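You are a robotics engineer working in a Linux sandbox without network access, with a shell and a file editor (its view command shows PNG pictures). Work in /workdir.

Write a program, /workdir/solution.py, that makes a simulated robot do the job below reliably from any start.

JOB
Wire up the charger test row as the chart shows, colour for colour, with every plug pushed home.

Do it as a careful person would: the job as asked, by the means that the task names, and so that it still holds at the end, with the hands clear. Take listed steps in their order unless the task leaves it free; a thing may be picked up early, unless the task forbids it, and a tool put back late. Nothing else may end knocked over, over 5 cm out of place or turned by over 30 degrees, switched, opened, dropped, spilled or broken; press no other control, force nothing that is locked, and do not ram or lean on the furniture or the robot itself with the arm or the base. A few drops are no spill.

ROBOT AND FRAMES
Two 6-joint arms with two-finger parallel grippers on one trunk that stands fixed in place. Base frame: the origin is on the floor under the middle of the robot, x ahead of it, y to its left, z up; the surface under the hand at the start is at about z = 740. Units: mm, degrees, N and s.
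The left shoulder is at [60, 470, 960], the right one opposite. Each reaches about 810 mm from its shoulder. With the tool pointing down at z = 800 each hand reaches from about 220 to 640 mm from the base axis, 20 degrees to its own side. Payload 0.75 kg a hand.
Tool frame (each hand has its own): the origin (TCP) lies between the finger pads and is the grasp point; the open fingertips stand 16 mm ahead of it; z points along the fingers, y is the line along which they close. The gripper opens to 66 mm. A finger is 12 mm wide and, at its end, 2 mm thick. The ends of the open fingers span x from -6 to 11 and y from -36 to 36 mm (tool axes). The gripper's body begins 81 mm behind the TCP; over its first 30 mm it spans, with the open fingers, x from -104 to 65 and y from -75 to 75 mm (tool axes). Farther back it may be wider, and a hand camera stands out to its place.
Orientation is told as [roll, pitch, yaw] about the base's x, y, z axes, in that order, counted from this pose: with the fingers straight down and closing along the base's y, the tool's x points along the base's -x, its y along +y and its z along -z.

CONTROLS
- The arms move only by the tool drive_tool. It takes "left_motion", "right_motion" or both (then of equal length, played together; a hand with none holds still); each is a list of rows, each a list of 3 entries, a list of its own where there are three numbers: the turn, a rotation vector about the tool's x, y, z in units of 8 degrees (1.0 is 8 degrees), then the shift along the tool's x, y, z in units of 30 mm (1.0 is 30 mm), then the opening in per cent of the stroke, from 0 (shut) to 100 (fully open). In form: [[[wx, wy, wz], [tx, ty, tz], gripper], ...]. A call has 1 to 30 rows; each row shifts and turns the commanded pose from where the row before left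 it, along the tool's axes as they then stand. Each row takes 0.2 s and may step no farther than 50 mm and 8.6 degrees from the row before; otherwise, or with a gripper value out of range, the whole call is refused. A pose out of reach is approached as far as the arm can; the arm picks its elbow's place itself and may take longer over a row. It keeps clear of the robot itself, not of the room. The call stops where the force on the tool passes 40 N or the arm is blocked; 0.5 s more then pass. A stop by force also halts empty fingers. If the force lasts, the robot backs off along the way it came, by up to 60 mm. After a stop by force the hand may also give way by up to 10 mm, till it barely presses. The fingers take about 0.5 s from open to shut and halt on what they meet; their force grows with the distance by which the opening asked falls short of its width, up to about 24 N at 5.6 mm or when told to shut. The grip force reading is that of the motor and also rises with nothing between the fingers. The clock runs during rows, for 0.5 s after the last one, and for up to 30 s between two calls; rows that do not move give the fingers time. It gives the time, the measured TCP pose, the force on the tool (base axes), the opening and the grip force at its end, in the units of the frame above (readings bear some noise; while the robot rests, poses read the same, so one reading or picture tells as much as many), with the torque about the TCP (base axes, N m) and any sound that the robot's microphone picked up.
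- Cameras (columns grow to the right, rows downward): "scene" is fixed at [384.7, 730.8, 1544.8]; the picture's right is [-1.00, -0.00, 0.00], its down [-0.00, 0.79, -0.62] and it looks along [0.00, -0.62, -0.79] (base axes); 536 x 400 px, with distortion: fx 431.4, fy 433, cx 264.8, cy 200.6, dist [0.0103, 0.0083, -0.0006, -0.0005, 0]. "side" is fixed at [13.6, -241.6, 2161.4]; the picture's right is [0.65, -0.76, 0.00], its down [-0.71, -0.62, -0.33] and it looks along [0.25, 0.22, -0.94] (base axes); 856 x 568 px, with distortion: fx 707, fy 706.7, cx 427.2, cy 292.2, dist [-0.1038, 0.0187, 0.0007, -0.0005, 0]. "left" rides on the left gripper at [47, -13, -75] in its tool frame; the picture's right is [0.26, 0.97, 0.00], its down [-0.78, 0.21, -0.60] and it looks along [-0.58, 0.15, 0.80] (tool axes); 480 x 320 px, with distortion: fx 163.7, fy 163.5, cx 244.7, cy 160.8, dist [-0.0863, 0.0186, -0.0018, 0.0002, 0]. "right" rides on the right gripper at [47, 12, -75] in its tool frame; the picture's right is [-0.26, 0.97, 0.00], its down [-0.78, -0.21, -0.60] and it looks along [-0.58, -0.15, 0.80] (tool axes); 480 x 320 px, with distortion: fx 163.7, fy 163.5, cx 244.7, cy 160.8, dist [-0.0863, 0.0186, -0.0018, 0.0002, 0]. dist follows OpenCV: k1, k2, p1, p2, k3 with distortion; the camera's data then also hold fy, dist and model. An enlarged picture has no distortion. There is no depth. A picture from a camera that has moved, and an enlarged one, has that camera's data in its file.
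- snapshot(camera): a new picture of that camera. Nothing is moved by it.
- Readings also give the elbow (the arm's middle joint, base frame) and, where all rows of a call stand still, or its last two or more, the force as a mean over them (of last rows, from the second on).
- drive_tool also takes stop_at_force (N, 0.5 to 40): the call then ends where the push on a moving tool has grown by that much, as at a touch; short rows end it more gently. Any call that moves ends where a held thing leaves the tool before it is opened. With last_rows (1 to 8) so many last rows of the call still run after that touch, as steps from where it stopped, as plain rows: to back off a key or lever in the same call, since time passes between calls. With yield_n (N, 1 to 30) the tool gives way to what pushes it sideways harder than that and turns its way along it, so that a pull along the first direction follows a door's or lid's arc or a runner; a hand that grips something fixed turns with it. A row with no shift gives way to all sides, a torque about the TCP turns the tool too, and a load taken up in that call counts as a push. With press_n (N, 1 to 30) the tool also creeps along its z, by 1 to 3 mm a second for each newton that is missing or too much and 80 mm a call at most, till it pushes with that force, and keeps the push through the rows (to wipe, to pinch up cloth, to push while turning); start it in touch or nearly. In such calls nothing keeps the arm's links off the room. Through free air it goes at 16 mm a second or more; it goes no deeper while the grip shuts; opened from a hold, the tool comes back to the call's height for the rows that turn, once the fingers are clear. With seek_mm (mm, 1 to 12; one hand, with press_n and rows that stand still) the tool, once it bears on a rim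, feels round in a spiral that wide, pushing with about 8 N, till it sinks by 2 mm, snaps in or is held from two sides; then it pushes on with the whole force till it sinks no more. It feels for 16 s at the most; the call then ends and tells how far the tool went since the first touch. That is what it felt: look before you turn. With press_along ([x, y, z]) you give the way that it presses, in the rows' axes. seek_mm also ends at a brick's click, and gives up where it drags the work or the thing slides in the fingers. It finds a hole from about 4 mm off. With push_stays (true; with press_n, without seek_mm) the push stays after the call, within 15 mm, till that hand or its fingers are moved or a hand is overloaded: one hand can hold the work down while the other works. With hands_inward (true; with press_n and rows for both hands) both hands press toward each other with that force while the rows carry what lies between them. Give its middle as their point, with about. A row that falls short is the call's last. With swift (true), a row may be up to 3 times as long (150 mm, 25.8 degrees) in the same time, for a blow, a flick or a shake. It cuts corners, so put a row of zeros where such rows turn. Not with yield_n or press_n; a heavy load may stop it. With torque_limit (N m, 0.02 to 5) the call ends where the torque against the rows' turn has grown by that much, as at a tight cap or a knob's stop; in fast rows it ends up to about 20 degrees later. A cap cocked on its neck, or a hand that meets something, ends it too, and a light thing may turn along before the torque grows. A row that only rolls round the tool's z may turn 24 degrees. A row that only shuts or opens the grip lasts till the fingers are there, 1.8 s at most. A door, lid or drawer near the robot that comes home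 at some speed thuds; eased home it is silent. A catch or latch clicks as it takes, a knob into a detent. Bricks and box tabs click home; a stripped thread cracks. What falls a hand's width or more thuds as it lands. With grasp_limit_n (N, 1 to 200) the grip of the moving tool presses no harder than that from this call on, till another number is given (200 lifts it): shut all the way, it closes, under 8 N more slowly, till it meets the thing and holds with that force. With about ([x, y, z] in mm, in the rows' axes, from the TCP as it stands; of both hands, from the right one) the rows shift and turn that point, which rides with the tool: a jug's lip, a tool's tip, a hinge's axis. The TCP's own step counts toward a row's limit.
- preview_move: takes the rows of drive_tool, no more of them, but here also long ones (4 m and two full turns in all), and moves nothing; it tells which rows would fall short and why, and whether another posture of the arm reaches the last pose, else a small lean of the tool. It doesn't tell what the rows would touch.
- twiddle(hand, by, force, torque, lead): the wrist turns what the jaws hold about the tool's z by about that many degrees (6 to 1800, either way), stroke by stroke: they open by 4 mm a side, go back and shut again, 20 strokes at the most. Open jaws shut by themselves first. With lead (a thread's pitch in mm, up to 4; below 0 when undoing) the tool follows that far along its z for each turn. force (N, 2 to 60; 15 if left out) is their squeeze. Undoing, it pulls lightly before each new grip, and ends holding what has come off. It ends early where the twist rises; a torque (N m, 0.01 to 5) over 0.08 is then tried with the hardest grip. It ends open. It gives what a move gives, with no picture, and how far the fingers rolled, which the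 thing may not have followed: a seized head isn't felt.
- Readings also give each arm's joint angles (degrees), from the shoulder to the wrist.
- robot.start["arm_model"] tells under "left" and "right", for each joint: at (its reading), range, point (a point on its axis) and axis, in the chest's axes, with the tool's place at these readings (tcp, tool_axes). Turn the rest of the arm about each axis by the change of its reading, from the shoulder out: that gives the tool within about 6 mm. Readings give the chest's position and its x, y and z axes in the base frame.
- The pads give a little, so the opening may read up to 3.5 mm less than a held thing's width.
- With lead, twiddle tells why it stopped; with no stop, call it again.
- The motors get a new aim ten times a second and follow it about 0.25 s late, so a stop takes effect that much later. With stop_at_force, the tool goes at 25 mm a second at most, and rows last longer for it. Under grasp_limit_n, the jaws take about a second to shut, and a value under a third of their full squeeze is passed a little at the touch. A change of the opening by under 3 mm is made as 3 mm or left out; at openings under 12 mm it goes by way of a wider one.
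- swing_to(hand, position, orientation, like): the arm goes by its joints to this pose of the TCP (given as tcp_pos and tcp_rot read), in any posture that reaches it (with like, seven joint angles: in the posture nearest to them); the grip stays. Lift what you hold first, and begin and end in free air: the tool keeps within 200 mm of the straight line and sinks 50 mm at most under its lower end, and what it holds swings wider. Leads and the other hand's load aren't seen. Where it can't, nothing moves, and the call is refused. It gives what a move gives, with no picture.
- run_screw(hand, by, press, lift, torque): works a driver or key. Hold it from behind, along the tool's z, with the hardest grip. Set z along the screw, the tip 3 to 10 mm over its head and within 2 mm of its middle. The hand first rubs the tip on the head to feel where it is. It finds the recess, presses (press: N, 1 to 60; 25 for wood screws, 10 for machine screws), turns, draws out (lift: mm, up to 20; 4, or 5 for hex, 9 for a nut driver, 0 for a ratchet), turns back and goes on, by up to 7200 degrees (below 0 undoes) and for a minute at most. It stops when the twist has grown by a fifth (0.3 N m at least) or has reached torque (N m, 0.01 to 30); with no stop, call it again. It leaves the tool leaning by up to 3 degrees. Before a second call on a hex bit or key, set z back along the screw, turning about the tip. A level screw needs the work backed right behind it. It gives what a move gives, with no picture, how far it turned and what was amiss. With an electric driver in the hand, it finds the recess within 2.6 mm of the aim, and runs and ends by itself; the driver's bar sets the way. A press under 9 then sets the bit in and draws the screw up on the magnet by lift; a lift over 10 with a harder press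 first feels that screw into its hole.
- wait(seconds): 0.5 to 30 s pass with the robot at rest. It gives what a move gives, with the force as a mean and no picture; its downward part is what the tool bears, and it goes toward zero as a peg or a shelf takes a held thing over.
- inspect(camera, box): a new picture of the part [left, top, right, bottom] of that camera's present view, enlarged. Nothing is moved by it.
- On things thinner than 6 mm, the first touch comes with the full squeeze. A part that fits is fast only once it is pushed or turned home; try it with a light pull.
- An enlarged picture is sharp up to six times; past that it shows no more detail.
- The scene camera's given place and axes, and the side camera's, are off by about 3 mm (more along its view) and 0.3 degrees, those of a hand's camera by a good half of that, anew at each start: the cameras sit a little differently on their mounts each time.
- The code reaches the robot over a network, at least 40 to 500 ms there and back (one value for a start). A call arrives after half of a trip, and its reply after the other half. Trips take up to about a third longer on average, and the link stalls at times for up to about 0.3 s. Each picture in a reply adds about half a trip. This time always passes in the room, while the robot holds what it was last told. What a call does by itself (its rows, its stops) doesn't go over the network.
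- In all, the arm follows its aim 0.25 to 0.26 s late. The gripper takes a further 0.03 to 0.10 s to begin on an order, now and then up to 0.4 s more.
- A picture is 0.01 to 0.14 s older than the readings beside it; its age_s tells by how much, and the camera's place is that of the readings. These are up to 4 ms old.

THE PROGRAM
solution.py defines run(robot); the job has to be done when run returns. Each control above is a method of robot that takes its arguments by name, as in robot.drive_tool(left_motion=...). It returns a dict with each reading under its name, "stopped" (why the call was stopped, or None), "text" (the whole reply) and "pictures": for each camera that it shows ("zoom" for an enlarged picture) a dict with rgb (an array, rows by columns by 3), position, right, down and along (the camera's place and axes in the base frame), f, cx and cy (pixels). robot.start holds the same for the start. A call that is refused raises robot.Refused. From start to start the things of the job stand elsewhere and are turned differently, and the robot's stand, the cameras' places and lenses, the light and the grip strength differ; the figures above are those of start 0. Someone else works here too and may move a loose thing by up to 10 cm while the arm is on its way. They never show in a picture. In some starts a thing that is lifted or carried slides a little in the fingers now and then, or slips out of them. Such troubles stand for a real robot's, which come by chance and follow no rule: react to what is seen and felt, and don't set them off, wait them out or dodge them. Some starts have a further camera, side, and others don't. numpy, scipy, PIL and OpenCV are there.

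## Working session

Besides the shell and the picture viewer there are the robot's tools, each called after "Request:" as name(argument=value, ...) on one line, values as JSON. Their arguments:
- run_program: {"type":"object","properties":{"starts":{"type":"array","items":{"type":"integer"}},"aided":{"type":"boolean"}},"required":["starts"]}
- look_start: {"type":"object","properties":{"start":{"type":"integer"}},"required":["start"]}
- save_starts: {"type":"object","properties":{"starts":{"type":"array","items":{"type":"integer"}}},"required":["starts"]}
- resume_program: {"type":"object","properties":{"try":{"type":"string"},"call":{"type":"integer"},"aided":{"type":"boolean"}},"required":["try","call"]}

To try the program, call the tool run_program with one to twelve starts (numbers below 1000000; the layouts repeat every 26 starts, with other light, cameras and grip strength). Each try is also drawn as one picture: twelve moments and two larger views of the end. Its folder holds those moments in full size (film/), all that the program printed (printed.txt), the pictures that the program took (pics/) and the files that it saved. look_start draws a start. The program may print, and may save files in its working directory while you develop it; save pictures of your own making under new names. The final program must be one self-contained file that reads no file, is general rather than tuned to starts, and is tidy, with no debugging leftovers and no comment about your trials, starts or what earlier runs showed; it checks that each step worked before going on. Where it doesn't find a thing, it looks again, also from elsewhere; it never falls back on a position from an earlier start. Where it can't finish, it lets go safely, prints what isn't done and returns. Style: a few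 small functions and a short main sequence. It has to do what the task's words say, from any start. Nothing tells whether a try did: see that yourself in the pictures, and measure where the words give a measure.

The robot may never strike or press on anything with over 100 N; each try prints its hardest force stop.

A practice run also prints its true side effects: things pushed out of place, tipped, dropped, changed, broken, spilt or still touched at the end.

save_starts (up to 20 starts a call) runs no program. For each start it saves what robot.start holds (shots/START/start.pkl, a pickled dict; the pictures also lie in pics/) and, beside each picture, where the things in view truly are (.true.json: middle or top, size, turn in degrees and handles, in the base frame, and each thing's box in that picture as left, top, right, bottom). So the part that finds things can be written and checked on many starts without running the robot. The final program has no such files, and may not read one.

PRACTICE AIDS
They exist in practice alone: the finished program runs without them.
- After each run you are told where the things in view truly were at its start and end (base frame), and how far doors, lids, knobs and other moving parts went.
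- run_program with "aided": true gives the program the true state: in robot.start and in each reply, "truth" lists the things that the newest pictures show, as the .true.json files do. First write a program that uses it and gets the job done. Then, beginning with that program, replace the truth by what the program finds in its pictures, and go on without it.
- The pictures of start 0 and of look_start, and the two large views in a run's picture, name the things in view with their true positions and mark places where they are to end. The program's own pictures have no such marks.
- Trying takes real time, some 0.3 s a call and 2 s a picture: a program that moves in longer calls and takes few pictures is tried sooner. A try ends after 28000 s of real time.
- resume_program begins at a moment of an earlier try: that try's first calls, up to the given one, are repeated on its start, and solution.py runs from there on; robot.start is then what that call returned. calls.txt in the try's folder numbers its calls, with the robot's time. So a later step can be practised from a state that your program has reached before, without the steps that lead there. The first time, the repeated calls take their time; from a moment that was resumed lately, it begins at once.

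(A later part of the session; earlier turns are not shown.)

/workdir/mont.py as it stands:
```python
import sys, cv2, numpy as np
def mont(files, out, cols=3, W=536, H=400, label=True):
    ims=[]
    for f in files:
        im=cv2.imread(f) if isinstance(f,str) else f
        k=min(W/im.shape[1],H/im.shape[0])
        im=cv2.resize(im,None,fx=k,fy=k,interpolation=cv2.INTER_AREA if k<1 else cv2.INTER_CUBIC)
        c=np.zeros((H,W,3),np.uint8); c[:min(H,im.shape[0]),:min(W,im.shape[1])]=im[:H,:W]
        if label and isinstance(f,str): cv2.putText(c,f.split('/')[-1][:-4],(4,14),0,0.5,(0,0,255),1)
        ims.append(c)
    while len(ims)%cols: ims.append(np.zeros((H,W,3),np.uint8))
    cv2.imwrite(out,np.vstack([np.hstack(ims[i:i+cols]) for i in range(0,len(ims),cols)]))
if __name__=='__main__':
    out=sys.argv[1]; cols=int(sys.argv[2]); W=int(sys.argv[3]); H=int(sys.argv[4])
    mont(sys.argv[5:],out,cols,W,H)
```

```bash
cd /workdir && cat > v.sh <<'E'
#!/bin/bash
grep -E 'JOB|HOME|SETBACK|SHORT|END|plan|tug|settle|STOP|lay down' $1/o.txt | sed -E 's/\(0.0, /(/; s/ t ([0-9]+)\.[0-9]* call/ t\1 c/; s/  */ /g' | cut -c1-110 | awk '{printf "%s%s", (/^JOB/?"\n":" |"), $0}' | sed -E 's/\[ /[/g; s/ \]/]/g; s/([0-9])\.[0-9]*/\1/g; s/HOME [a-z]* \([^)]*\)/HOME/' | cut -c1-${2:-260}; echo
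E
chmod +x v.sh; for s in 0 1 2; do ./v.sh runs/017_start$s; grep CHECK runs/017_start$s/o.txt | awk '{printf "%s %s %s %s %s %s; ", $2,$6,$7,$8,$9,$10}'; echo; done
```

```text
JOB orange (-346, 68) [-74 -386 6] [0 0 -80] try 0 t85 c 49 | plan insert right 0 (20, 0) lies [2 2] clutter 0 |HOME
JOB orange (-219, 33) [-48 -66 6] [0 0 70] try 0 t144 c 93
JOB orange (-219, 33) [-55 -101 6] [0 0 70] try 0 t147 c 95 | plan insert right 0 (30, 0) lies [-0 3] clutter 0 | settle [-57 -104 6] [0 0 62] twist 0 | lay down [-100 -160 6] [0 0 60] twist 0
JOB black (-99, 33) [-16 -231 6] [0 0 -60] try 0 t203 c 138 | plan None None inf None lies [2 1] clutter 0 | tug black [-48 -176 2] [0 0 -66] right 0 by [-122 44 0]
JOB black (99, 33) [-126 146 6] [0 0 100] try 0 t234 c 158
JOB black (99, 33) [-123 184 6] [0 0 70] try 0 t241 c 161 | plan insert left 0 (35, 0) lies [4 0] clutter 0 |HOME
JOB black (-99, 33) [-133 -186 6] [0 0 -60] try 1 t290 c 199 | plan stage right 0 (20, 0) lies [1 -3] clutter 0 | lay down [-120 -100 6] [0 0 -60] twist -0
JOB black (-99, 33) [-120 -95 6] [0 0 -50] try 2 t326 c 223 | plan insert right 0 (30, 0) lies [-1 2] clutter 0 |HOME
JOB orange (-219, 33) [-100 -139 6] [0 0 60] try 1 t375 c 266 | plan insert right 0 (20, 0) lies [1 3] clutter 0 |HOME
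JOB red (219, 33) [-77 71 6] [0 0 -90] try 0 t424 c 310 | plan stage left 1 (5, 12) lies [1 2] clutter 0 | lay down [-100 120 6] [0 0 -60] twist -0
JOB red (346, 29) [-83 398 6] [0 0 90] try 0 t464 c 335 | plan insert left 0 (20, 0) lies [2 0] clutter 0 |HOME
JOB red (219, 33) [-97 122 6] [0 0 -60] try 1 t513 c 375 | plan stage left 0 (20, 0) lies [-0 3] clutter 0 | lay down [-100 160 6] [0 0 -60] twist -10 |STOP left stopped in row 3 (left hand): the held thing left the tool; the commanded pose is now the measured
JOB red (219, 33) False try 2 t536 c 392
JOB red (219, 33) [-110 98 6] [0 0 -70] try 2 t549 c 400 | plan insert left 0 (30, 0) lies [3 1] clutter 0 |HOME
JOB green (-292, 29) [-128 -432 6] [0 0 -80] try 0 t607 c 445 | plan insert right 0 (35, 0) lies [-0 -0] clutter 0 | settle [-128 -428 6] [0 0 -82] twist 1 |HOME
JOB green (139, 33) [-219 197 6] [0 0 100] try 0 t675 c 499 | plan insert left 0 (35, 0) lies [3 0] clutter 0 |HOME
JOB yellow (27, 29) [-179 -260 6] [0 0 -80] try 0 t728 c 546 | plan insert right 0 (35, 0) lies [0 2] clutter 0 |STOP right stopped in row 1 (right hand): the force on the tool passed its limit at 40 N (the readings are fro |STOP right stopped in row 2 (right 
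JOB yellow (27, 29) [-212 -234 6] [0 0 -20] try 1 t898 c 686 | plan insert right 1 (30, 0) lies [2 8] clutter 0 |HOME
JOB yellow (179, 33) [-263 63 6] [0 0 110] try 0 t961 c 733
JOB yellow (179, 33) False try 0 t970 c 736 | tug yellow [-282 -21 2] [0 0 12] left 0 by [122 44 0]
JOB yellow (179, 33) [-227 -17 6] [0 0 -120] try 1 t1065 c 791 | plan insert left 0 (35, 0) lies [-0 -0] clutter 0 |HOME
JOB white (-27, 68) [-189 338 6] [0 0 100] try 0 t1117 c 834 | plan stage left 0 (20, 0) lies [-0 2] clutter 0 | lay down [-180 120 6] [0 0 90] twist 1
JOB white (-179, 33) [-176 26 6] [0 0 -130] try 0 t1153 c 857 | plan stage left 0 (20, 12) lies [13 -5] clutter 0 | SETBACK outer the fingers are empty
JOB white (-27, 68) [-200 157 6] [0 0 110] try 1 t1187 c 877
JOB white (-27, 68) False try 1 t1198 c 880
JOB white (-27, 68) [-197 193 6] [0 0 90] try 1 t1210 c 887 | plan insert right 0 (35, 0) lies [-0 -12] clutter 0 | SETBACK outer the plug is not where it was
JOB white (-27, 68) [-195 192 6] [0 0 90] try 2 t1225 c 895 | plan insert right 1 (45, 0) lies [1 -0] clutter 0 | SETBACK the plug has shifted in the fingers | lay down [-200 140 6] [0 0 90] twist -0
JOB white (-179, 33) [-213 32 6] [0 0 -170] try 1 t1341 c 982 | plan stage left 0 (20, 0) lies [5 1] clutter 0 | lay down [-140 -60 6] [0 0 -60] twist -2
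JOB white (-179, 33) [-138 -66 6] [0 0 -80] try 2 t1392 c 1006 | plan insert right 0 (20, 5) lies [10 0] clutter 0 | settle [-140 -63 6] [0 0 -80] twist -2 |HOME
JOB white (-27, 68) False try 3 t1460 c 1062
JOB white (-27, 68) [-188 -11 6] [0 0 10] try 3 t1473 c 1070 | plan stage left 0 (20, 0) lies [89 1] clutter 0 | lay down [-192 -19 6] [0 0 0] twist 89 | SETBACK outer out of reach
JOB white (-27, 68) False try 4 t1495 c 1084
JOB white (-27, 68) [-207 -61 6] [0 0 0] try 4 t1506 c 1090 | plan stage left 0 (20, 0) lies [-89 0] clutter 0 | lay down [-212 -56 6] [0 0 -0] twist -89 | SETBACK outer out of reach
JOB white (-27, 68) False try 5 t1535 c 1105
JOB white (-27, 68) [-221 -57 6] [0 0 0] try 5 t1551 c 1114 | plan stage right 0 (20, 0) lies [90 0] clutter 0 | lay down [-220 -57 6] [0 0 4] twist -89 | SETBACK outer out of reach
JOB white (-27, 68) False try 6 t1567 c 1127
JOB white (-27, 68) [-228 -72 6] [0 0 10] try 6 t1579 c 1135 | plan stage right 0 (20, 0) lies [-86 11] clutter 0 | lay down [-220 -77 6] [0 0 13] twist 89 | SETBACK outer out of reach
JOB white (-27, 68) False try 7 t1596 c 1148
JOB blue (292, 68) [-235 448 6] [0 0 90] try 0 t1607 c 1156 | plan insert left 0 (25, 0) lies [0 -0] clutter 0 |HOME
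JOB blue (-139, 33) [-243 -186 6] [0 0 -90] try 0 t1664 c 1203 | plan insert right 0 (30, 0) lies [-0 1] clutter 0 |HOME
JOB white (-27, 68) [-239 -94 6] [0 0 10] try 7 t1718 c 1246 | plan stage right 0 (5, 0) lies [88 -1] clutter 0 | lay down [-220 -93 6] [0 0 -8] twist 89 | SETBACK outer out of reach
JOB white (-27, 68) False try 8 t1740 c 1263
JOB white (-27, 68) [-245 -105 6] [0 0 20] try 8 t1751 c 1271 | plan stage right 0 (5, 0) lies [-89 -0] clutter 0 | lay down [-220 -105 6] [0 0 19] twist -89
JOB white (-27, 68) [-235 -130 6] [0 0 20] try 9 t1778 c 1291 | plan stage right 0 (5, 0) lies [89 0] clutter 0 | lay down [-220 -119 6] [0 0 -3] twist -89 | SETBACK outer out of reach
JOB white (-27, 68) False try 10 t1802 c 1308
JOB white (-27, 68) [-249 -130 6] [0 0 20] try 10 t1807 c 1312 | plan stage right 0 (5, 0) lies [-89 0] clutter 0 | lay down [-220 -132 6] [0 0 21] twist 89 | SETBACK outer out of reach
JOB white (-27, 68) False try 11 t1824 c 1327
JOB white (-27, 68) [-255 -158 6] [0 0 30] try 11 t1829 c 1331 | plan stage right 1 (5, 12) lies [87 -1] clutter 0 | lay down [-220 -156 6] [0 0 35] twist 89 | SETBACK outer out of reach
JOB white (-27, 68) False try 12 t1847 c 1346
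JOB white (-27, 68) [-247 -193 6] [0 0 40] try 12 t1852 c 1350 | plan stage right 0 (5, 0) lies [89 1] clutter 0 | lay down [-220 -193 6] [0 0 45] twist -89
JOB white (-27, 68) [-221 -208 6] [0 0 90] try 13 t1882 c 1374 | plan stage right 0 (5, 0) lies [90 0] clutter 0 | lay down [-220 -205 6] [0 0 63] twist 89 | SETBACK outer out of reach
JOB white (-27, 68) False try 14 t1910 c 1390
JOB white (-27, 68) [-237 -242 6] [0 0 50] try 14 t1915 c 1394 | plan stage right 0 (5, 0) lies [89 0] clutter 0 | lay down [-220 -241 6] [0 0 56] twist -88 |SHORT ["would meet the robot's body; short by 23 mm and 0 degrees)"] | SETBACK outer the hand is held 
JOB white (-27, 68) False try 15 t1936 c 1409
JOB white (-27, 68) [-231 -267 6] [0 0 60] try 15 t1942 c 1413 | plan stage right 0 (5, 0) lies [89 0] clutter 0 | lay down [-220 -267 6] [0 0 62] twist -89 |SHORT [" would meet the robot's body; short by 7 mm and 0 degrees)"] | SETBACK outer the hand is held 

red 52 0.96 [-0.05 0.23 -1.06]; blue 56 0.98 [ 0.7 -0.52; yellow 43 0.86 [-0.62 0.11 0.74]; white 6 0.11 [-4.89 0.03 0.06]; green 52 0.98 [-0.35 0.53 0.55]; orange 55 0.98 [ 0.33 0.13; red 50 1.0 [ 0.63 1.49; yellow 50 0.98 [ 0.23 1.02; green 51 1.0 [ 0.11 0.02; black 46 0.88 [-3.43 1.84 3.87]; black 52 0.96 [-0.66 0.32 -0.39]; blue 55 0.98 [-0.04 -0.34 -1.24]; white 48 0.86 [ 0.08 -0.94; orange 56 0.98 [ 0.41 -1.43; 

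JOB orange (-219, 33) [-61 -8 6] [0 0 90] try 0 t106 c 62 | plan insert right 0 (20, 0) lies [-0 0] clutter 0 |STOP right stopped in row 1 (right hand): the force on the tool passed its limit at 40 N (the readings are fro |HOME
JOB orange (-346, 68) [-52 -331 6] [0 0 -90] try 0 t200 c 133
JOB orange (-346, 68) [-53 -393 6] [0 0 150] try 0 t204 c 135 | plan insert right 0 (45, 0) lies [-1 15] clutter 0 | settle [-51 -395 6] [0 0 -22] twist -1 | SETBACK out of reach | lay down [-120 -395 6] [0 0 -22] twist -1 |SHORT [" would meet the robot's body
JOB orange (-346, 68) False try 1 t260 c 164 |SHORT [" would meet the robot's body; short by 5 mm and 1 degrees)"]
JOB orange (-346, 68) [-55 -430 6] [0 0 -130] try 1 t261 c 166 |SHORT [" would meet the robot's body; short by 3 mm and 1 degrees)"]
JOB orange (-346, 68) False try 1 t267 c 169
JOB orange (-346, 68) [-76 -312 6] [0 0 40] try 1 t273 c 171 | plan stage right 0 (5, 0) lies [-1 0] clutter 0 | lay down [-100 -320 6] [0 0 30] twist -0
JOB orange (-346, 68) [-99 -316 6] [0 0 30] try 2 t299 c 191 | plan stage right 0 (5, 0) lies [-0 1] clutter 0 | lay down [-100 -320 6] [0 0 30] twist -0
JOB orange (-346, 68) [-99 -316 6] [0 0 40] try 3 t324 c 211 | plan stage right 0 (5, 0) lies [1 0] clutter 0 | lay down [-100 -320 6] [0 0 30] twist -0
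JOB orange (-346, 68) [-97 -318 6] [0 0 30] try 4 t347 c 230 | plan stage right 0 (5, 0) lies [-0 2] clutter 0 | lay down [-120 -340 6] [0 0 30] twist -0
JOB orange (-346, 68) [-117 -337 6] [0 0 30] try 5 t369 c 250 | plan stage right 0 (5, 0) lies [1 1] clutter 0 | lay down [-100 -320 6] [0 0 30] twist 0
JOB orange (-346, 68) [-97 -318 6] [0 0 30] try 6 t398 c 273 | plan stage right 0 (5, 0) lies [0 1] clutter 0 | lay down [-120 -340 6] [0 0 30] twist -0
JOB orange (-346, 68) [-115 -337 6] [0 0 30] try 7 t424 c 294 | plan stage right 0 (5, 0) lies [1 1] clutter 0 | lay down [-100 -380 6] [0 0 -30] twist -0
JOB white (-27, 68) [-92 431 6] [0 0 90] try 0 t450 c 314 | plan insert left 0 (45, 0) lies [0 1] clutter 0 |HOME
JOB white (-179, 33) [-155 98 6] [0 0 -100] try 0 t560 c 402 | plan stage left 0 (20, 0) lies [-0 0] clutter 0 | lay down [-100 -60 6] [0 0 0] twist -1
JOB white (-179, 33) [-107 -75 6] [0 0 -10] try 1 t610 c 430 | plan insert right 0 (30, 0) lies [-1 15] clutter 0 |HOME
JOB red (346, 29) [-120 351 6] [0 0 100] try 0 t665 c 467
JOB red (219, 33) [-115 9 6] [0 0 -90] try 0 t673 c 470
JOB red (219, 33) [-108 -81 6] [0 0 -80] try 0 t681 c 473 | plan stage right 0 (20, 0) lies [-0 6] clutter 0 | SETBACK outer the fingers are empty
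JOB red (346, 29) False try 0 t705 c 486
JOB red (346, 29) [-125 241 6] [0 0 90] try 0 t711 c 489 | plan stage left 0 (20, 0) lies [0 -0] clutter 0 | lay down [-100 240 6] [0 0 90] twist -1
JOB red (346, 29) [-98 241 6] [0 0 90] try 1 t742 c 511 | plan insert left 0 (25, 0) lies [1 1] clutter 0 |HOME
JOB red (219, 33) False try 1 t796 c 551
JOB red (219, 33) [-135 97 6] [0 0 -80] try 1 t798 c 553 | plan stage left 0 (20, 0) lies [-1 2] clutter 0 | lay down [-100 140 6] [0 0 0] twist 0
JOB red (219, 33) [-96 131 6] [0 0 -30] try 2 t832 c 575 | plan insert left 1 (20, 0) lies [5 -0] clutter 0 |HOME
JOB yellow (27, 29) [-147 -418 6] [0 0 -90] try 0 t882 c 616 | plan insert right 2 (50, 0) lies [-2 -0] clutter 0 | settle [-147 -417 6] [0 0 -89] twist -0 | SETBACK the plug does not go in | lay down [-147 -417 6] [0 0 -89] twist -0
JOB yellow (179, 33) [-147 -80 6] [0 0 90] try 0 t1149 c 816 | plan stage right 0 (20, 0) lies [-1 0] clutter 0 | lay down [-100 80 6] [0 0 60] twist 0
JOB yellow (179, 33) [-96 83 6] [0 0 50] try 1 t1201 c 845 | plan stage right 0 (35, 12) lies [41 4] clutter 0 | lay down [-120 81 6] [0 0 53] twist -30
JOB yellow (179, 33) [-124 76 6] [0 0 50] try 2 t1245 c 869 | plan insert left 1 (35, -21) lies [-43 1] clutter 0 | settle [-120 83 6] [0 0 47] twist -1 |HOME
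JOB yellow (27, 29) False try 1 t1322 c 925
JOB yellow (27, 29) [-188 -26 6] [0 0 -120] try 1 t1325 c 927 | plan stage left 0 (20, 0) lies [1 0] clutter 0 | lay down [-100 80 6] [0 0 -90] twist -1
JOB yellow (27, 29) [-93 59 6] [0 0 -60] try 2 t1357 c 949 | plan insert left 1 (25, 0) lies [-1 -0] clutter 0 |HOME
JOB black (-99, 33) [-99 -163 6] [0 0 -70] try 0 t1417 c 997 | plan stage right 0 (20, 0) lies [1 2] clutter 0 | lay down [-100 -220 6] [0 0 0] twist -0
JOB black (-99, 33) [-90 -228 6] [0 0 -30] try 1 t1457 c 1023 | plan insert right 0 (35, 0) lies [-4 3] clutter 0 |HOME
JOB black (99, 33) [-150 235 6] [0 0 90] try 0 t1515 c 1065
JOB black (99, 33) [-128 9 6] [0 0 -90] try 0 t1523 c 1068
JOB black (99, 33) False try 0 t1530 c 1070
JOB black (99, 33) [-156 150 6] [0 0 100] try 0 t1552 c 1082 | plan insert left 0 (35, 0) lies [2 1] clutter 0 |HOME
JOB blue (-139, 33) [-123 -260 6] [0 0 -80] try 0 t1610 c 1124 | plan insert right 0 (30, 0) lies [-0 1] clutter 0 |HOME
JOB blue (292, 68) [-200 362 6] [0 0 100] try 0 t1668 c 1168 | plan insert left 0 (25, 0) lies [1 0] clutter 0 |HOME
JOB green (-292, 29) [-180 -420 6] [0 0 -90] try 0 t1720 c 1210 | plan insert right 1 (35, 0) lies [-5 1] clutter 0 |HOME
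JOB green (139, 33) [-222 211 6] [0 0 90] try 0 t1773 c 1250 | plan insert left 0 (30, 0) lies [0 0] clutter 0 |HOME
JOB orange (-346, 68) [-120 -297 6] [0 0 -20] try 8 t1848 c 1300 | plan insert right 0 (40, -6) lies [-13 3] clutter 0 | settle [-121 -288 6] [0 0 -16] twist 2 |HOME |END 14 {} real 1045

red 49 0.91 [-0.18 -0.07 1.53]; blue 53 0.96 [ 0.38 -0.48; yellow 50 0.98 [-0.7 0.7 1.42]; white 53 1.0 [-0.55 -0.63 -1.; green 49 0.92 [-0.08 0.49 0.12]; orange 53 0.95 [ 0.14 0.11; red 51 0.96 [-0.06 1.19 -0.96]; yellow 52 0.98 [-0.21 1.11 -0.08]; green 53 0.98 [-0.17 0.45 -0.29]; black 54 1.0 [ 0.08 0.22; black 52 0.98 [ 0.28 -0.2; blue 54 0.96 [ 0.4 -0.72; white 51 0.91 [-0.07 -0.93 -2.34]; orange 0 0.0 [-0. -0. 0.]; 

JOB red (346, 29) [-47 368 6] [0 0 80] try 0 t139 c 72 | plan stage left 0 (20, -12) lies [-0 -0] clutter 0 | lay down [-100 380 6] [0 0 30] twist -4
JOB red (219, 33) [-98 46 6] [0 0 -90] try 0 t172 c 91
JOB red (346, 29) [-99 392 6] [0 0 50] try 1 t178 c 93 | plan insert left 0 (35, 0) lies [2 0] clutter 0 |HOME
JOB red (219, 33) [-96 96 6] [0 0 -90] try 0 t250 c 135 | plan stage left 0 (20, 0) lies [-3 0] clutter 0 | lay down [-140 240 6] [0 0 0] twist -1
JOB red (219, 33) [-146 219 6] [0 0 -30] try 1 t291 c 156 | plan insert left 1 (20, 0) lies [1 -0] clutter 0 |HOME
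JOB orange (-219, 33) [-38 -45 6] [0 0 80] try 0 t352 c 195 | plan stage right 1 (5, -22) lies [-0 1] clutter 0 |STOP right stopped in row 1 (right hand): the force on the tool passed its limit at 40 N (the readings are fro | SETBACK outer stopped in row 1 (ri
JOB orange (-346, 68) [-38 -367 6] [0 0 -80] try 0 t382 c 209 | plan stage right 2 (35, 0) lies [3 -4] clutter 0 | lay down [-100 -400 6] [0 0 -90] twist 1
JOB orange (-219, 33) [-44 -43 6] [0 0 90] try 1 t422 c 231
JOB orange (-219, 33) [-48 -80 6] [0 0 90] try 1 t427 c 233 | plan stage right 0 (20, -12) lies [-1 1] clutter 0 | lay down [-160 -280 6] [0 0 90] twist -4
JOB orange (-346, 68) [-98 -403 6] [0 0 -90] try 1 t470 c 256
JOB orange (-219, 33) [-159 -279 6] [0 0 90] try 2 t480 c 259 | plan insert right 0 (35, 0) lies [-1 2] clutter 0 |HOME
JOB orange (-346, 68) False try 1 t567 c 307
JOB orange (-346, 68) [-47 -182 6] [0 0 40] try 1 t570 c 309 | plan stage right 1 (20, -22) lies [-4 12] clutter 0 | lay down [-160 -260 6] [0 0 0] twist -13
JOB orange (-346, 68) [-154 -238 6] [0 0 30] try 2 t623 c 336 | plan insert right 1 (20, 0) lies [-0 1] clutter 0 |HOME
JOB green (-292, 29) [-113 -305 6] [0 0 -90] try 0 t685 c 375 | plan insert right 0 (35, 0) lies [-2 0] clutter 0 |HOME
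JOB green (139, 33) [-93 326 6] [0 0 80] try 0 t756 c 420
JOB green (139, 33) [-101 270 6] [0 0 80] try 0 t763 c 423 | plan insert left 0 (35, 0) lies [-0 -0] clutter 0 |HOME
JOB yellow (179, 33) [-144 -53 6] [0 0 70] try 0 t819 c 461 | plan stage right 0 (20, 0) lies [-0 4] clutter 0 | lay down [-180 -40 6] [0 0 0] twist -1
JOB yellow (179, 33) [-178 -33 6] [0 0 20] try 1 t856 c 481 | plan insert left 0 (30, 0) lies [-1 6] clutter 0 |STOP left stopped in row 1 (left hand): the force on the tool passed its limit at 40 N (the readings are from  |HOME
JOB yellow (27, 29) [-254 -373 6] [0 0 -110] try 0 t971 c 551
JOB yellow (27, 29) False try 0 t977 c 554
JOB yellow (27, 29) [-257 -33 6] [0 0 -120] try 0 t981 c 556 | plan stage left 0 (35, 0) lies [1 1] clutter 0 | lay down [-200 0 6] [0 0 -90] twist -1
JOB yellow (27, 29) [-204 -3 6] [0 0 -80] try 1 t1029 c 583 | plan insert left 0 (30, 0) lies [2 2] clutter 0 |HOME
JOB black (99, 33) [-140 185 6] [0 0 100] try 0 t1099 c 627 | plan insert left 0 (35, 0) lies [1 -0] clutter 0 |HOME
JOB black (-99, 33) [-118 -210 6] [0 0 -100] try 0 t1166 c 669 | plan insert right 0 (35, 0) lies [-0 2] clutter 0 |HOME
JOB white (-179, 33) [-153 1 6] [0 0 -70] try 0 t1241 c 713 | plan stage left 0 (20, 0) lies [-1 1] clutter 0 | lay down [-100 -20 6] [0 0 0] twist -0
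JOB white (-179, 33) [-96 -23 6] [0 0 0] try 1 t1282 c 736 | plan insert right 0 (30, 0) lies [-0 6] clutter 0 |HOME
JOB white (-27, 68) [-203 343 6] [0 0 100] try 0 t1343 c 773
JOB white (-27, 68) False try 0 t1351 c 776
JOB white (-27, 68) [-216 50 6] [0 0 110] try 0 t1366 c 782 | plan stage right 0 (20, 0) lies [-0 4] clutter 0 | lay down [-100 -20 6] [0 0 90] twist -0
JOB white (-27, 68) [-96 -13 6] [0 0 50] try 1 t1405 c 803 | plan insert right 0 (30, 0) lies [0 6] clutter 0 |STOP right stopped in row 1 (right hand): the force on the tool passed its limit at 40 N (the readings are fro |HOME
JOB blue (292, 68) [-243 422 6] [0 0 90] try 0 t1514 c 874 | plan insert left 0 (25, 0) lies [0 0] clutter 0 |HOME
JOB blue (-139, 33) [-250 -212 6] [0 0 -100] try 0 t1596 c 923 | plan stage right 1 (20, -22) lies [-0 -0] clutter 0 | lay down [-100 -220 6] [0 0 -60] twist -8
JOB blue (-139, 33) [-99 -222 6] [0 0 -60] try 1 t1645 c 949 | plan insert right 0 (30, 0) lies [0 1] clutter 0 |HOME |END 14 {} real 842

red 50 0.94 [-1.93 -4.02 -1.66]; blue 53 0.95 [ 0.51 -0.4; yellow 45 0.87 [ 0.69 0.01; white 52 0.96 [-0.24 -0.04 -0.41]; green 54 0.98 [-0.26 0.38 0.46]; orange 53 0.93 [-0.39 -0. -0.78]; red 50 0.93 [-0.92 0.65 1.15]; yellow 52 0.98 [-0.14 1. -0.51]; green 49 0.91 [-0.61 4.06 -0.68]; black 53 0.98 [ 0.15 0.11; black 53 0.98 [ 0.01 -0.03; blue 56 1.0 [ 0.51 -0.56; white 46 0.82 [-0.05 -0.9 -1.25]; orange 0 0.0 [-0. 0. -0.]; 
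```

View /workdir/runs/017_start2/end_side.jpg

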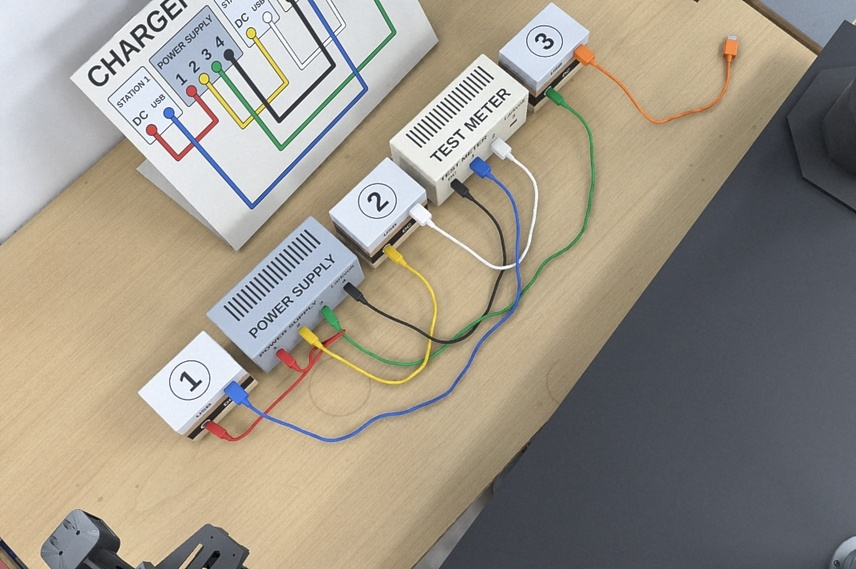

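```bash
cd /workdir/runs/017_start2 && grep -n -E 'JOB|HOME' o.txt | cut -c1-110 | sed -n 1,30p; awk 'NR>=1' o.txt | grep -n -E '^    p|entered|HOME' | cut -c1-150 | head -70
```

```text
57:JOB red (0.0, 346.0, 29.9) [-47.2 368.8   6. ] [ 0.  0. 80.] try 0 t 139.2 call 72
75:JOB red (0.0, 219.5, 33.9) [-98.2  46.8   6. ] [  0.   0. -90.] try 0 t 172.8 call 91
78:JOB red (0.0, 346.0, 29.9) [-99.8 392.2   6. ] [ 0.  0. 50.] try 1 t 178.7 call 93
121:HOME red (0.0, 346.0, 29.9)
122:JOB red (0.0, 219.5, 33.9) [-96.8  96.8   6. ] [  0.   0. -90.] try 0 t 250.3 call 135
143:JOB red (0.0, 219.5, 33.9) [-146.2  219.8    6. ] [  0.   0. -30.] try 1 t 291.7 call 156
183:HOME red (0.0, 219.5, 33.9)
184:JOB orange (0.0, -219.5, 33.9) [-38.2 -45.2   6. ] [ 0.  0. 80.] try 0 t 352.7 call 195
197:JOB orange (0.0, -346.0, 68.0) [ -38.2 -367.8    6. ] [  0.   0. -80.] try 0 t 382.9 call 209
220:JOB orange (0.0, -219.5, 33.9) [-44.2 -43.8   6. ] [ 0.  0. 90.] try 1 t 422.2 call 231
223:JOB orange (0.0, -219.5, 33.9) [-48.8 -80.2   6. ] [ 0.  0. 90.] try 1 t 427.5 call 233
245:JOB orange (0.0, -346.0, 68.0) [ -98.2 -403.2    6. ] [  0.   0. -90.] try 1 t 470.8 call 256
248:JOB orange (0.0, -219.5, 33.9) [-159.8 -279.2    6. ] [ 0.  0. 90.] try 2 t 480.8 call 259
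295:HOME orange (0.0, -219.5, 33.9)
296:JOB orange (0.0, -346.0, 68.0) False try 1 t 567.9 call 307
299:JOB orange (0.0, -346.0, 68.0) [ -47.2 -182.2    6. ] [ 0.  0. 40.] try 1 t 570.5 call 309
323:JOB orange (0.0, -346.0, 68.0) [-154.2 -238.8    6. ] [ 0.  0. 30.] try 2 t 623.2 call 336
363:HOME orange (0.0, -346.0, 68.0)
364:JOB green (0.0, -292.0, 29.9) [-113.2 -305.2    6. ] [  0.   0. -90.] try 0 t 685.4 call 375
409:HOME green (0.0, -292.0, 29.9)
410:JOB green (0.0, 139.5, 33.9) [-93.8 326.8   6. ] [ 0.  0. 80.] try 0 t 756.7 call 420
413:JOB green (0.0, 139.5, 33.9) [-101.8  270.8    6. ] [ 0.  0. 80.] try 0 t 763.9 call 423
452:HOME green (0.0, 139.5, 33.9)
453:JOB yellow (0.0, 179.5, 33.9) [-144.8  -53.2    6. ] [ 0.  0. 70.] try 0 t 819.9 call 461
472:JOB yellow (0.0, 179.5, 33.9) [-178.8  -33.8    6. ] [ 0.  0. 20.] try 1 t 856.4 call 481
542:HOME yellow (0.0, 179.5, 33.9)
543:JOB yellow (0.0, 27.0, 29.9) [-254.8 -373.8    6. ] [   0.    0. -110.] try 0 t 971.5 call 551
548:JOB yellow (0.0, 27.0, 29.9) False try 0 t 977.3 call 554
551:JOB yellow (0.0, 27.0, 29.9) [-257.2  -33.8    6. ] [   0.    0. -120.] try 0 t 981.7 call 556
576:JOB yellow (0.0, 27.0, 29.9) [-204.8   -3.8    6. ] [  0.   0. -80.] try 1 t 1029.2 call 583
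116:    p [6. 0. 0.] [ 3.66  0.33 -0.68] [-13.9   4.8   2.4] 10.9 
117:  entered [ 3.66  0.33 -0.68]
118:    p [12.  0.  0.] [ 4.7   0.27 -0.81] [-20.5   6.9   2.8] 10.9 
119:    p [16.  0.  0.] [ 5.36  0.3  -0.88] [-23.4   7.5   3.2] 10.9 
120:    p [20.  0.  0.] [ 8.93 -0.09 -0.15] [-18.7   4.7   0.7] 10.9 snap
121:HOME red (0.0, 346.0, 29.9)
177:    p [6. 0. 0.] [ 3.71 -0.02 -0.87] [-11.6   5.1   2.4] 10.9 
178:  entered [ 3.71 -0.02 -0.87]
179:    p [12.  0.  0.] [ 5.13 -0.1  -0.95] [-16.6   5.2   1.1] 10.9 
180:    p [16.  0.  0.] [ 6.17 -0.   -0.91] [-25.6   9.4   1.5] 10.9 
181:    p [20.  0.  0.] [ 8.91 -0.06 -0.91] [-21.7   7.7  -2.9] 10.9 
182:    p [24.  0.  0.] [10.66 -0.05 -1.15] [-34.5  12.4  -0.4] 10.9 snap
183:HOME red (0.0, 219.5, 33.9)
287:    p [6. 0. 0.] [3.16 0.19 0.06] [-11.3  -5.8   3.6] 16.8 
288:  entered [3.16 0.19 0.06]
289:    p [12.  0.  0.] [4.07 0.19 0.04] [-16.1  -6.    2.5] 16.8 
290:    p [16.  0.  0.] [5.54 0.18 0.05] [-19.9  -7.    4.2] 16.8 
291:    p [20.  0.  0.] [6.28 0.35 0.24] [-27.3  -8.5   3.7] 16.8 
292:    p [24.  0.  0.] [7.29 0.4  0.09] [-30.6  -9.7   8.2] 17.0 
293:    p [28.  0.  0.] [8.7  0.55 0.34] [-34.3  -9.1   4.6] 16.8 
294:    p [32.  0.  0.] [10.93  0.33  0.8 ] [-37.7  -8.4   4.9] 16.8 snap
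295:HOME orange (0.0, -219.5, 33.9)
358:    p [6. 0. 0.] [ 2.89  0.13 -0.6 ] [-12.1  -3.    2.9] 16.8 
359:  entered [ 2.89  0.13 -0.6 ]
360:    p [12.  0.  0.] [ 4.31  0.24 -0.38] [-17.3  -2.3   0.7] 16.8 
361:    p [16.  0.  0.] [ 5.42  0.47 -0.55] [-23.7  -2.5  -0.3] 16.8 
362:    p [20.  0.  0.] [ 8.57  0.3  -0.4 ] [-21.8  -3.4  -4.7] 16.8 snap
363:HOME orange (0.0, -346.0, 68.0)
403:    p [6. 0. 0.] [ 2.67 -0.19 -0.3 ] [-9.9 -5.7  3.8] 10.9 
404:  entered [ 2.67 -0.19 -0.3 ]
405:    p [12.  0.  0.] [ 3.44 -0.02 -0.26] [-13.3  -4.1   1.2] 10.9 
406:    p [16.  0.  0.] [ 4.72 -0.13 -0.15] [-16.7  -3.9   0.9] 10.9 
407:    p [20.  0.  0.] [ 5.71 -0.13 -0.26] [-22.3  -4.    0.3] 10.9 
408:    p [24.  0.  0.] [10.35 -0.05  1.44] [-15.7  -2.2  -3. ] 10.9 snap
409:HOME green (0.0, -292.0, 29.9)
445:    p [6. 0. 0.] [ 3.86  0.45 -0.76] [-10.6  12.    3.6] 10.9 
446:  entered [ 3.86  0.45 -0.76]
447:    p [12.  0.  0.] [ 5.72  0.3  -0.85] [-10.4   6.6   0.8] 10.9 
448:    p [16.  0.  0.] [ 7.23  0.03 -1.25] [-19.4  13.8   0.3] 10.9 
449:    p [20.  0.  0.] [ 8.77  0.25 -1.33] [-25.1  17.1   0.7] 10.9 
450:    p [24.  0.  0.] [11.55  0.43 -1.03] [-24.6  14.7  -1.1] 10.9 
451:    p [28.  0.  0.] [13.4   0.26 -0.89] [-34.5  19.6   0. ] 10.9 snap
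452:HOME green (0.0, 139.5, 33.9)
510:    p [6. 0. 0.] [ 1.89 -0.28 -1.16] [-15.8   4.7   2.8] 10.9 
511:  entered [ 1.89 -0.28 -1.16]
535:    p [6. 0. 0.] [ 3.33 -0.08 -1.74] [-15.5   9.    5.5] 10.9 
536:  entered [ 3.33 -0.08 -1.74]
537:    p [12.  0.  0.] [ 5.18 -0.07 -1.92] [-19.    8.1   2.5] 10.9 
538:    p [16.  0.  0.] [ 6.52 -0.22 -2.34] [-27.7  10.7   4.5] 10.9 
539:    p [20.  0.  0.] [ 7.07 -0.5  -2.17] [-35.9  18.    3. ] 10.9 
540:    p [24.  0.  0.] [ 9.23 -0.67 -2.08] [-23.3   5.6  -0.3] 10.9 
542:HOME yellow (0.0, 179.5, 33.9)
615:    p [6. 0. 0.] [ 3.81  0.17 -0.98] [-9.1  6.4  2.3] 10.9 
616:  entered [ 3.81  0.17 -0.98]
617:    p [12.  0.  0.] [ 5.14 -0.04 -1.09] [-18.3  14.1   1. ] 10.9 
618:    p [16.  0.  0.] [ 6.07  0.04 -1.34] [-21.3  13.2   0.4] 10.9 
619:    p [20.  0.  0.] [ 8.12 -0.13 -1.39] [-26.1  17.9  -0.1] 10.9 
620:    p [24.  0.  0.] [12.43  0.02 -1.54] [-21.1   9.6  -3.7] 10.9 snap
621:HOME yellow (0.0, 27.0, 29.9)
659:    p [6. 0. 0.] [ 3.43 -0.2  -0.62] [-15.9  12.7   3.9] 10.9 
660:  entered [ 3.43 -0.2  -0.62]
661:    p [12.  0.  0.] [ 4.65 -0.29 -0.9 ] [-17.9  11.5   2.1] 10.9 
662:    p [16.  0.  0.] [ 5.37 -0.46 -0.74] [-24.   14.7   2.9] 10.9 
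663:    p [20.  0.  0.] [ 6.68 -0.46 -0.86] [-24.3  12.4   2.2] 10.9 
664:    p [24.  0.  0.] [10.32 -0.29 -0.86] [-26.6  13.1  -0.6] 10.9 snap
665:HOME black (0.0, 99.5, 33.9)
705:    p [6. 0. 0.] [ 4.04  0.86 -0.24] [-13.6 -12.3   3.1] 10.9 
706:  entered [ 4.04  0.86 -0.24]
707:    p [12.  0.  0.] [ 5.78  0.84 -0.36] [-16.3  -8.3   2.5] 10.9 
708:    p [16.  0.  0.] [ 6.88  1.01 -0.5 ] [-19.7  -8.7   3.3] 10.9 
```

View /workdir/runs/017_start2/film.png

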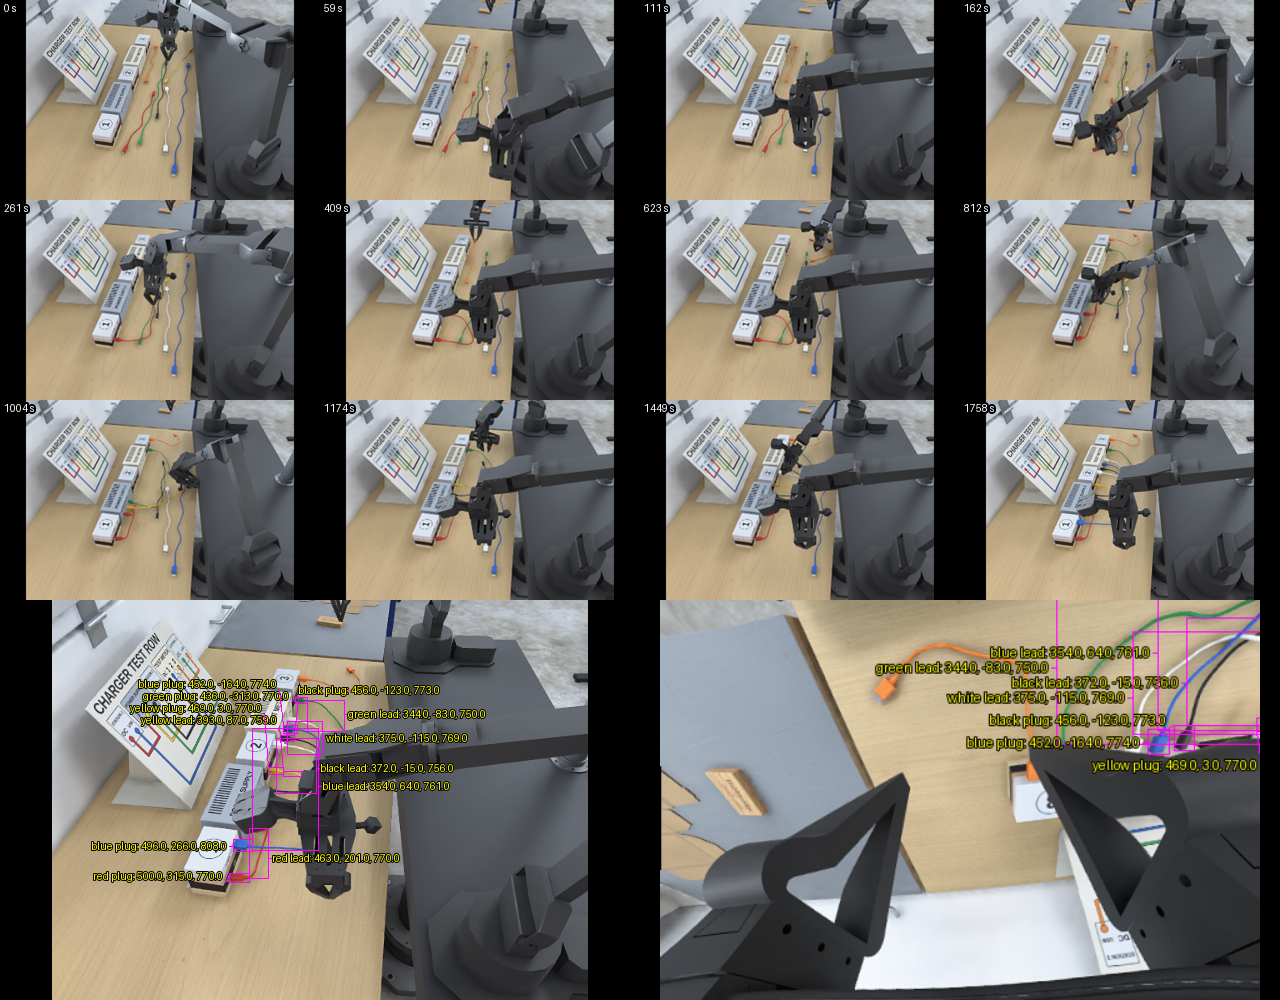

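```bash
cd /workdir/runs/017_start2 && sed -n '286,330p' o.txt | grep -v -E '^    (g|l) ' | cut -c1-170
```

```text
    p [6. 0. 0.] [3.16 0.19 0.06] [-11.3  -5.8   3.6] 16.8 
  entered [3.16 0.19 0.06]
    p [12.  0.  0.] [4.07 0.19 0.04] [-16.1  -6.    2.5] 16.8 
    p [16.  0.  0.] [5.54 0.18 0.05] [-19.9  -7.    4.2] 16.8 
    p [20.  0.  0.] [6.28 0.35 0.24] [-27.3  -8.5   3.7] 16.8 
    p [24.  0.  0.] [7.29 0.4  0.09] [-30.6  -9.7   8.2] 17.0 
    p [28.  0.  0.] [8.7  0.55 0.34] [-34.3  -9.1   4.6] 16.8 
    p [32.  0.  0.] [10.93  0.33  0.8 ] [-37.7  -8.4   4.9] 16.8 snap
HOME orange (0.0, -219.5, 33.9)
JOB orange (0.0, -346.0, 68.0) False try 1 t 567.9 call 307
  look [ -71.25 -164.25    6.  ] right
    [d062]
JOB orange (0.0, -346.0, 68.0) [ -47.2 -182.2    6. ] [ 0.  0. 40.] try 1 t 570.5 call 309
  sight orange [ -47.8 -182.3    3.3] [-4.6 12.2 32.9] 52 0.91 merit 29.5 under -5.5
    [d063]
  plan stage right 1.93 (20, -22) lies [-4.6 12.2] clutter 0.0
  sight orange [ -45.2 -180.8    5. ] [-1.2  3.2 34.2] 51 0.94 merit 27.8 under -1.8
    [d064]
  lowered [1.26 0.37 2.54] [-1.06 -1.12 -2.04]
  held orange [ 0.8  0.9 22.9] [-166.3  -14.5  178.9] 36 0.95 merit 17.3 open 17.4 moved [ 2.68  0.18 -1.94 -7.53 -5.48  2.76]
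    [d065]
  lay down [-160. -260.    6.] [0. 0. 0.] twist -13.445931635433524
  lowered [-0.59 -0.08  0.17] [-0.57 -0.43 -1.25]
    [d066]
JOB orange (0.0, -346.0, 68.0) [-154.2 -238.8    6. ] [ 0.  0. 30.] try 2 t 623.2 call 336
  sight orange [-156.5 -239.7    4.2] [-0.5  1.9 25.3] 54 1.0 merit 32.9 under -2.2
    [d067]
  plan insert right 1.58 (20, 0) lies [-0.5  1.9] clutter 0.0
  sight orange [-156.4 -240.     4.8] [-0.9  1.5 25. ] 53 1.0 merit 34.4 under -1.6
    [d068]
```

```bash
cd /workdir/runs/017_start2 && python3 ../../mont.py ../../m.png 3 480 320 d061* d062* d063* d064* d065* d066* d067* d068* d07[0-2]*; ls d06* d07[0-3]*
```

```text
d060_lifted_orange.jpg
d061_socket_orange.jpg
d062_survey.jpg
d063_sight_orange.jpg
d064_sight_orange.jpg
d065_lifted_orange.jpg
d066_laid_orange.jpg
d067_sight_orange.jpg
d068_sight_orange.jpg
d069_lifted_orange.jpg
d070_socket_orange.jpg
d071_sight_green.jpg
d072_sight_green.jpg
d073_lifted_green.jpg
```

View /workdir/m.png

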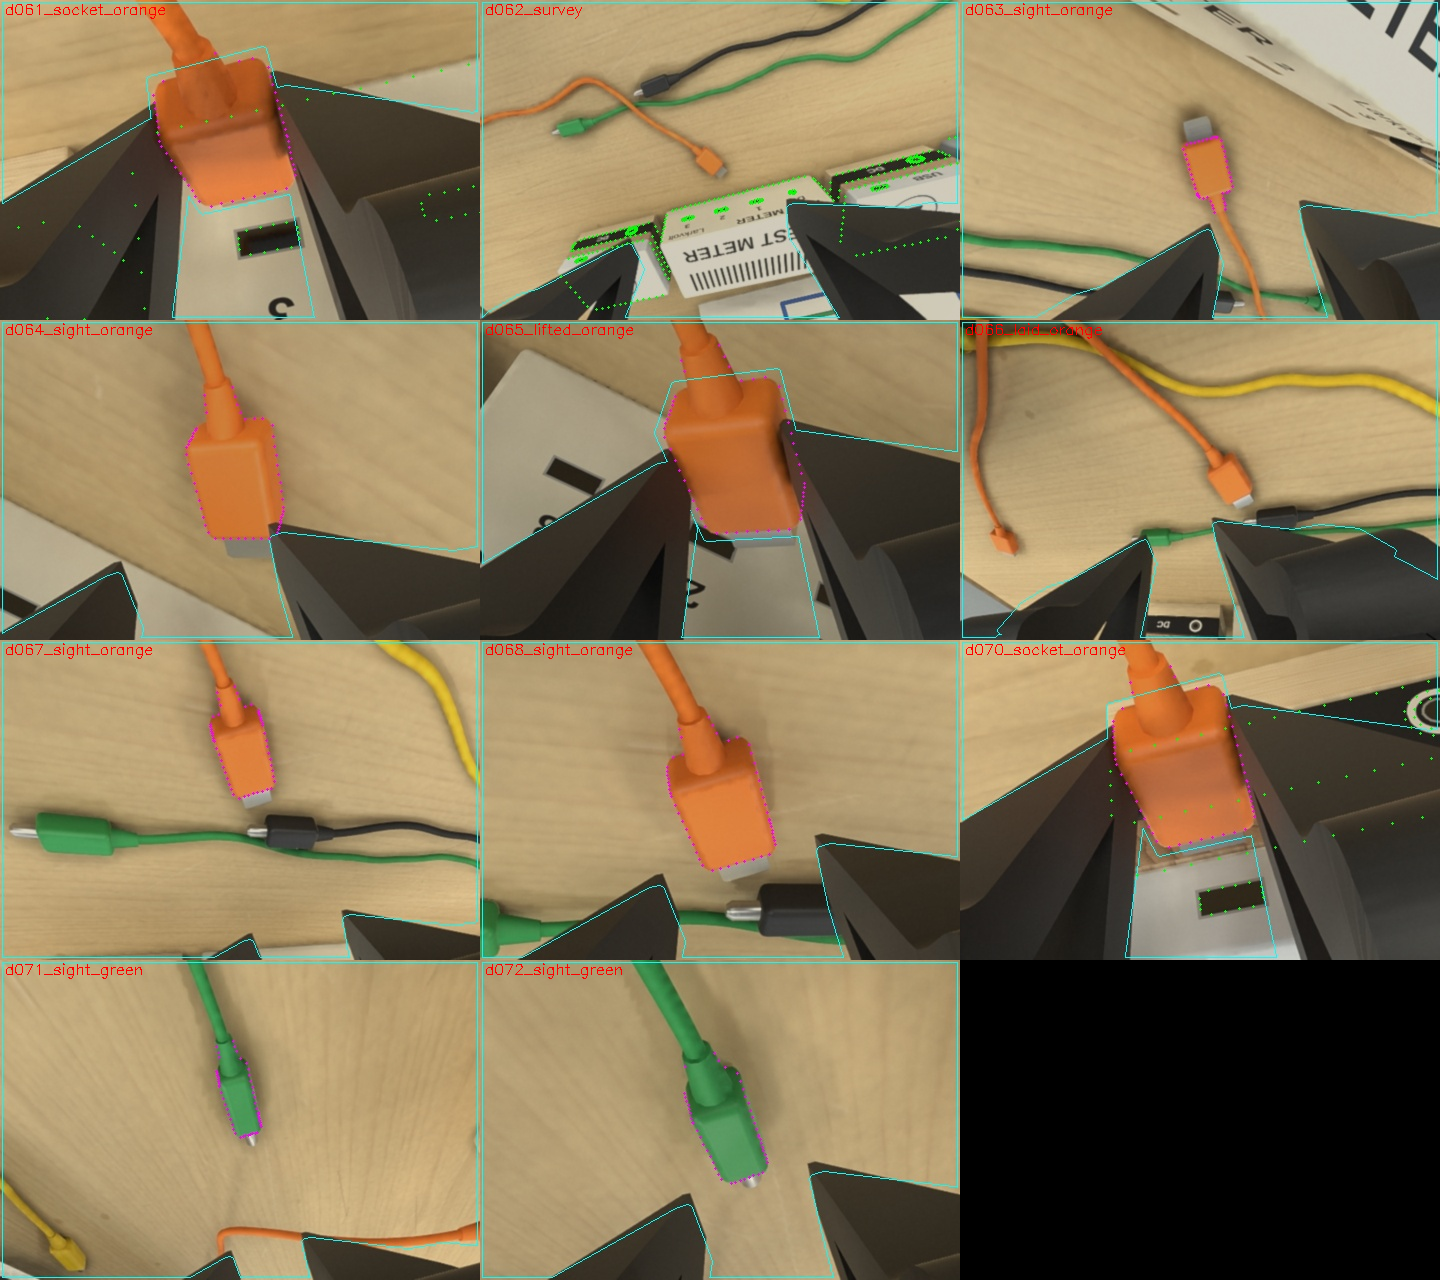

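```bash
cd /workdir && cat k3.py; sed -n '300,308p' runs/017_start2/calls.txt; grep -n -B12 'HOME black (0.0, 99.5' runs/017_start0/o.txt | cut -c1-140; grep -n -B14 'HOME orange (0.0, -219' runs/017_start1/o.txt | cut -c1-140
```

```text
from k2 import *
s=int(sys.argv[1]); t0,t1=float(sys.argv[2]),float(sys.argv[3])
st=pickle.load(open(f'shots/{s}/start.pkl','rb'))
R=pickle.load(open(f'runs/{sys.argv[4] if len(sys.argv)>4 else "016"}_start{s}/rec.pkl','rb'))
for sd,aim,q,F,M,t,op in R['drives']:
    if t0<t<t1:
        ch=Chain(st,sd); J=jac(ch,q)
        print(t,sd[0],'q',q,'d',aim-q,'F',np.array(F),'M',np.array(M),'tau',-(J.T@np.r_[F,M])[:3])
300 557.0 s drive_tool
301 558.2 s drive_tool
302 559.3 s drive_tool
303 560.4 s drive_tool
304 561.4 s drive_tool
305 563.6 s drive_tool
306 565.4 s drive_tool
307 567.9 s drive_tool
308 570.5 s drive_tool
172-    g [-1.59 -0.03 -0.51] [-2.11  0.48 -2.6 ] [ 7.4 -8.9 -3.4] 
173-    g [-0.52 -0.39  1.64] [-2.71  0.75 -3.4 ] [-5.2  5.7 -3.9] 
174-    g [ 1.3  -0.03  0.84] [-2.51  0.65 -3.4 ] [-6.8  7.6  5.7] 
175-    g [ 1.38 -0.06 -0.51] [-2.01  0.75 -3.42] [-14.6  15.5   7.1] 
176-    g [ 1.69 -0.02 -0.12] [-1.75  1.14 -3.51] [-15.4  15.4   6.2] 
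177-    g [ 2.69 -0.01 -0.12] [-1.66  1.1  -3.55] [-15.3  16.    5.3] 
178-    p [6. 0. 0.] [ 3.17 -0.02 -0.08] [-13.7  10.1   5.5] 11.0 
179-  entered [ 3.17 -0.02 -0.08]
180-    p [12.  0.  0.] [ 4.28  0.16 -0.22] [-20.4  12.8   2.6] 11.0 
181-    p [16.  0.  0.] [ 5.46  0.26 -0.18] [-20.6   9.    2.8] 11.0 
182-    p [20.  0.  0.] [ 7.1   0.36 -0.17] [-22.5   9.9   0.7] 11.0 
183-    p [24.  0.  0.] [10.33  0.71  0.53] [-26.8  13.6   0.6] 11.0 snap
184:HOME black (0.0, 99.5, 33.9)
104-    g [-4.85 -0.53 -0.15] [-0.13  0.52  1.29] [-3.8 -1.3 -5.1] 
105-    g [-2.89  0.09 -0.21] [-0.07  0.6   1.58] [-8.1 -7.   3.7] 
106-    g [-2.67  0.19 -0.11] [0.36 0.42 1.55] [-10.3  -7.2   3.4] 
107-    g [-1.56  0.22 -0.03] [0.35 0.33 1.49] [-9.9 -6.2  3.2] 
108-    g [-0.54  0.46 -0.22] [0.34 0.   1.42] [-10.8  -7.5   3.5] 
109-    g [ 0.94 -0.51 -0.47] [0.28 0.19 1.56] [-9.2 -6.8  3.9] 
110-    g [ 2.   -0.8  -1.15] [0.54 0.87 2.14] [-12.1  -6.2   3.2] 
111-    g [ 2.61 -0.41 -1.19] [0.9  0.85 2.61] [-11.7  -6.6   2. ] 
112-    p [6. 0. 0.] [ 3.29 -0.19 -1.2 ] [-12.8  -6.    2.1] 16.8 
113-  entered [ 3.29 -0.19 -1.2 ]
114-    p [12.  0.  0.] [ 4.37 -0.07 -1.43] [-15.7  -3.9   1.7] 16.8 
115-    p [16.  0.  0.] [ 6.28 -0.36 -1.41] [-18.6  -3.3   0.9] 16.8 
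116-    p [20.  0.  0.] [ 7.01  0.05 -1.39] [-29.4  -9.3   0.6] 16.8 
117-    p [24.  0.  0.] [10.87 -0.25 -1.18] [-26.5  -6.3  -0.2] 16.8 snap
118:HOME orange (0.0, -219.5, 33.9)
```

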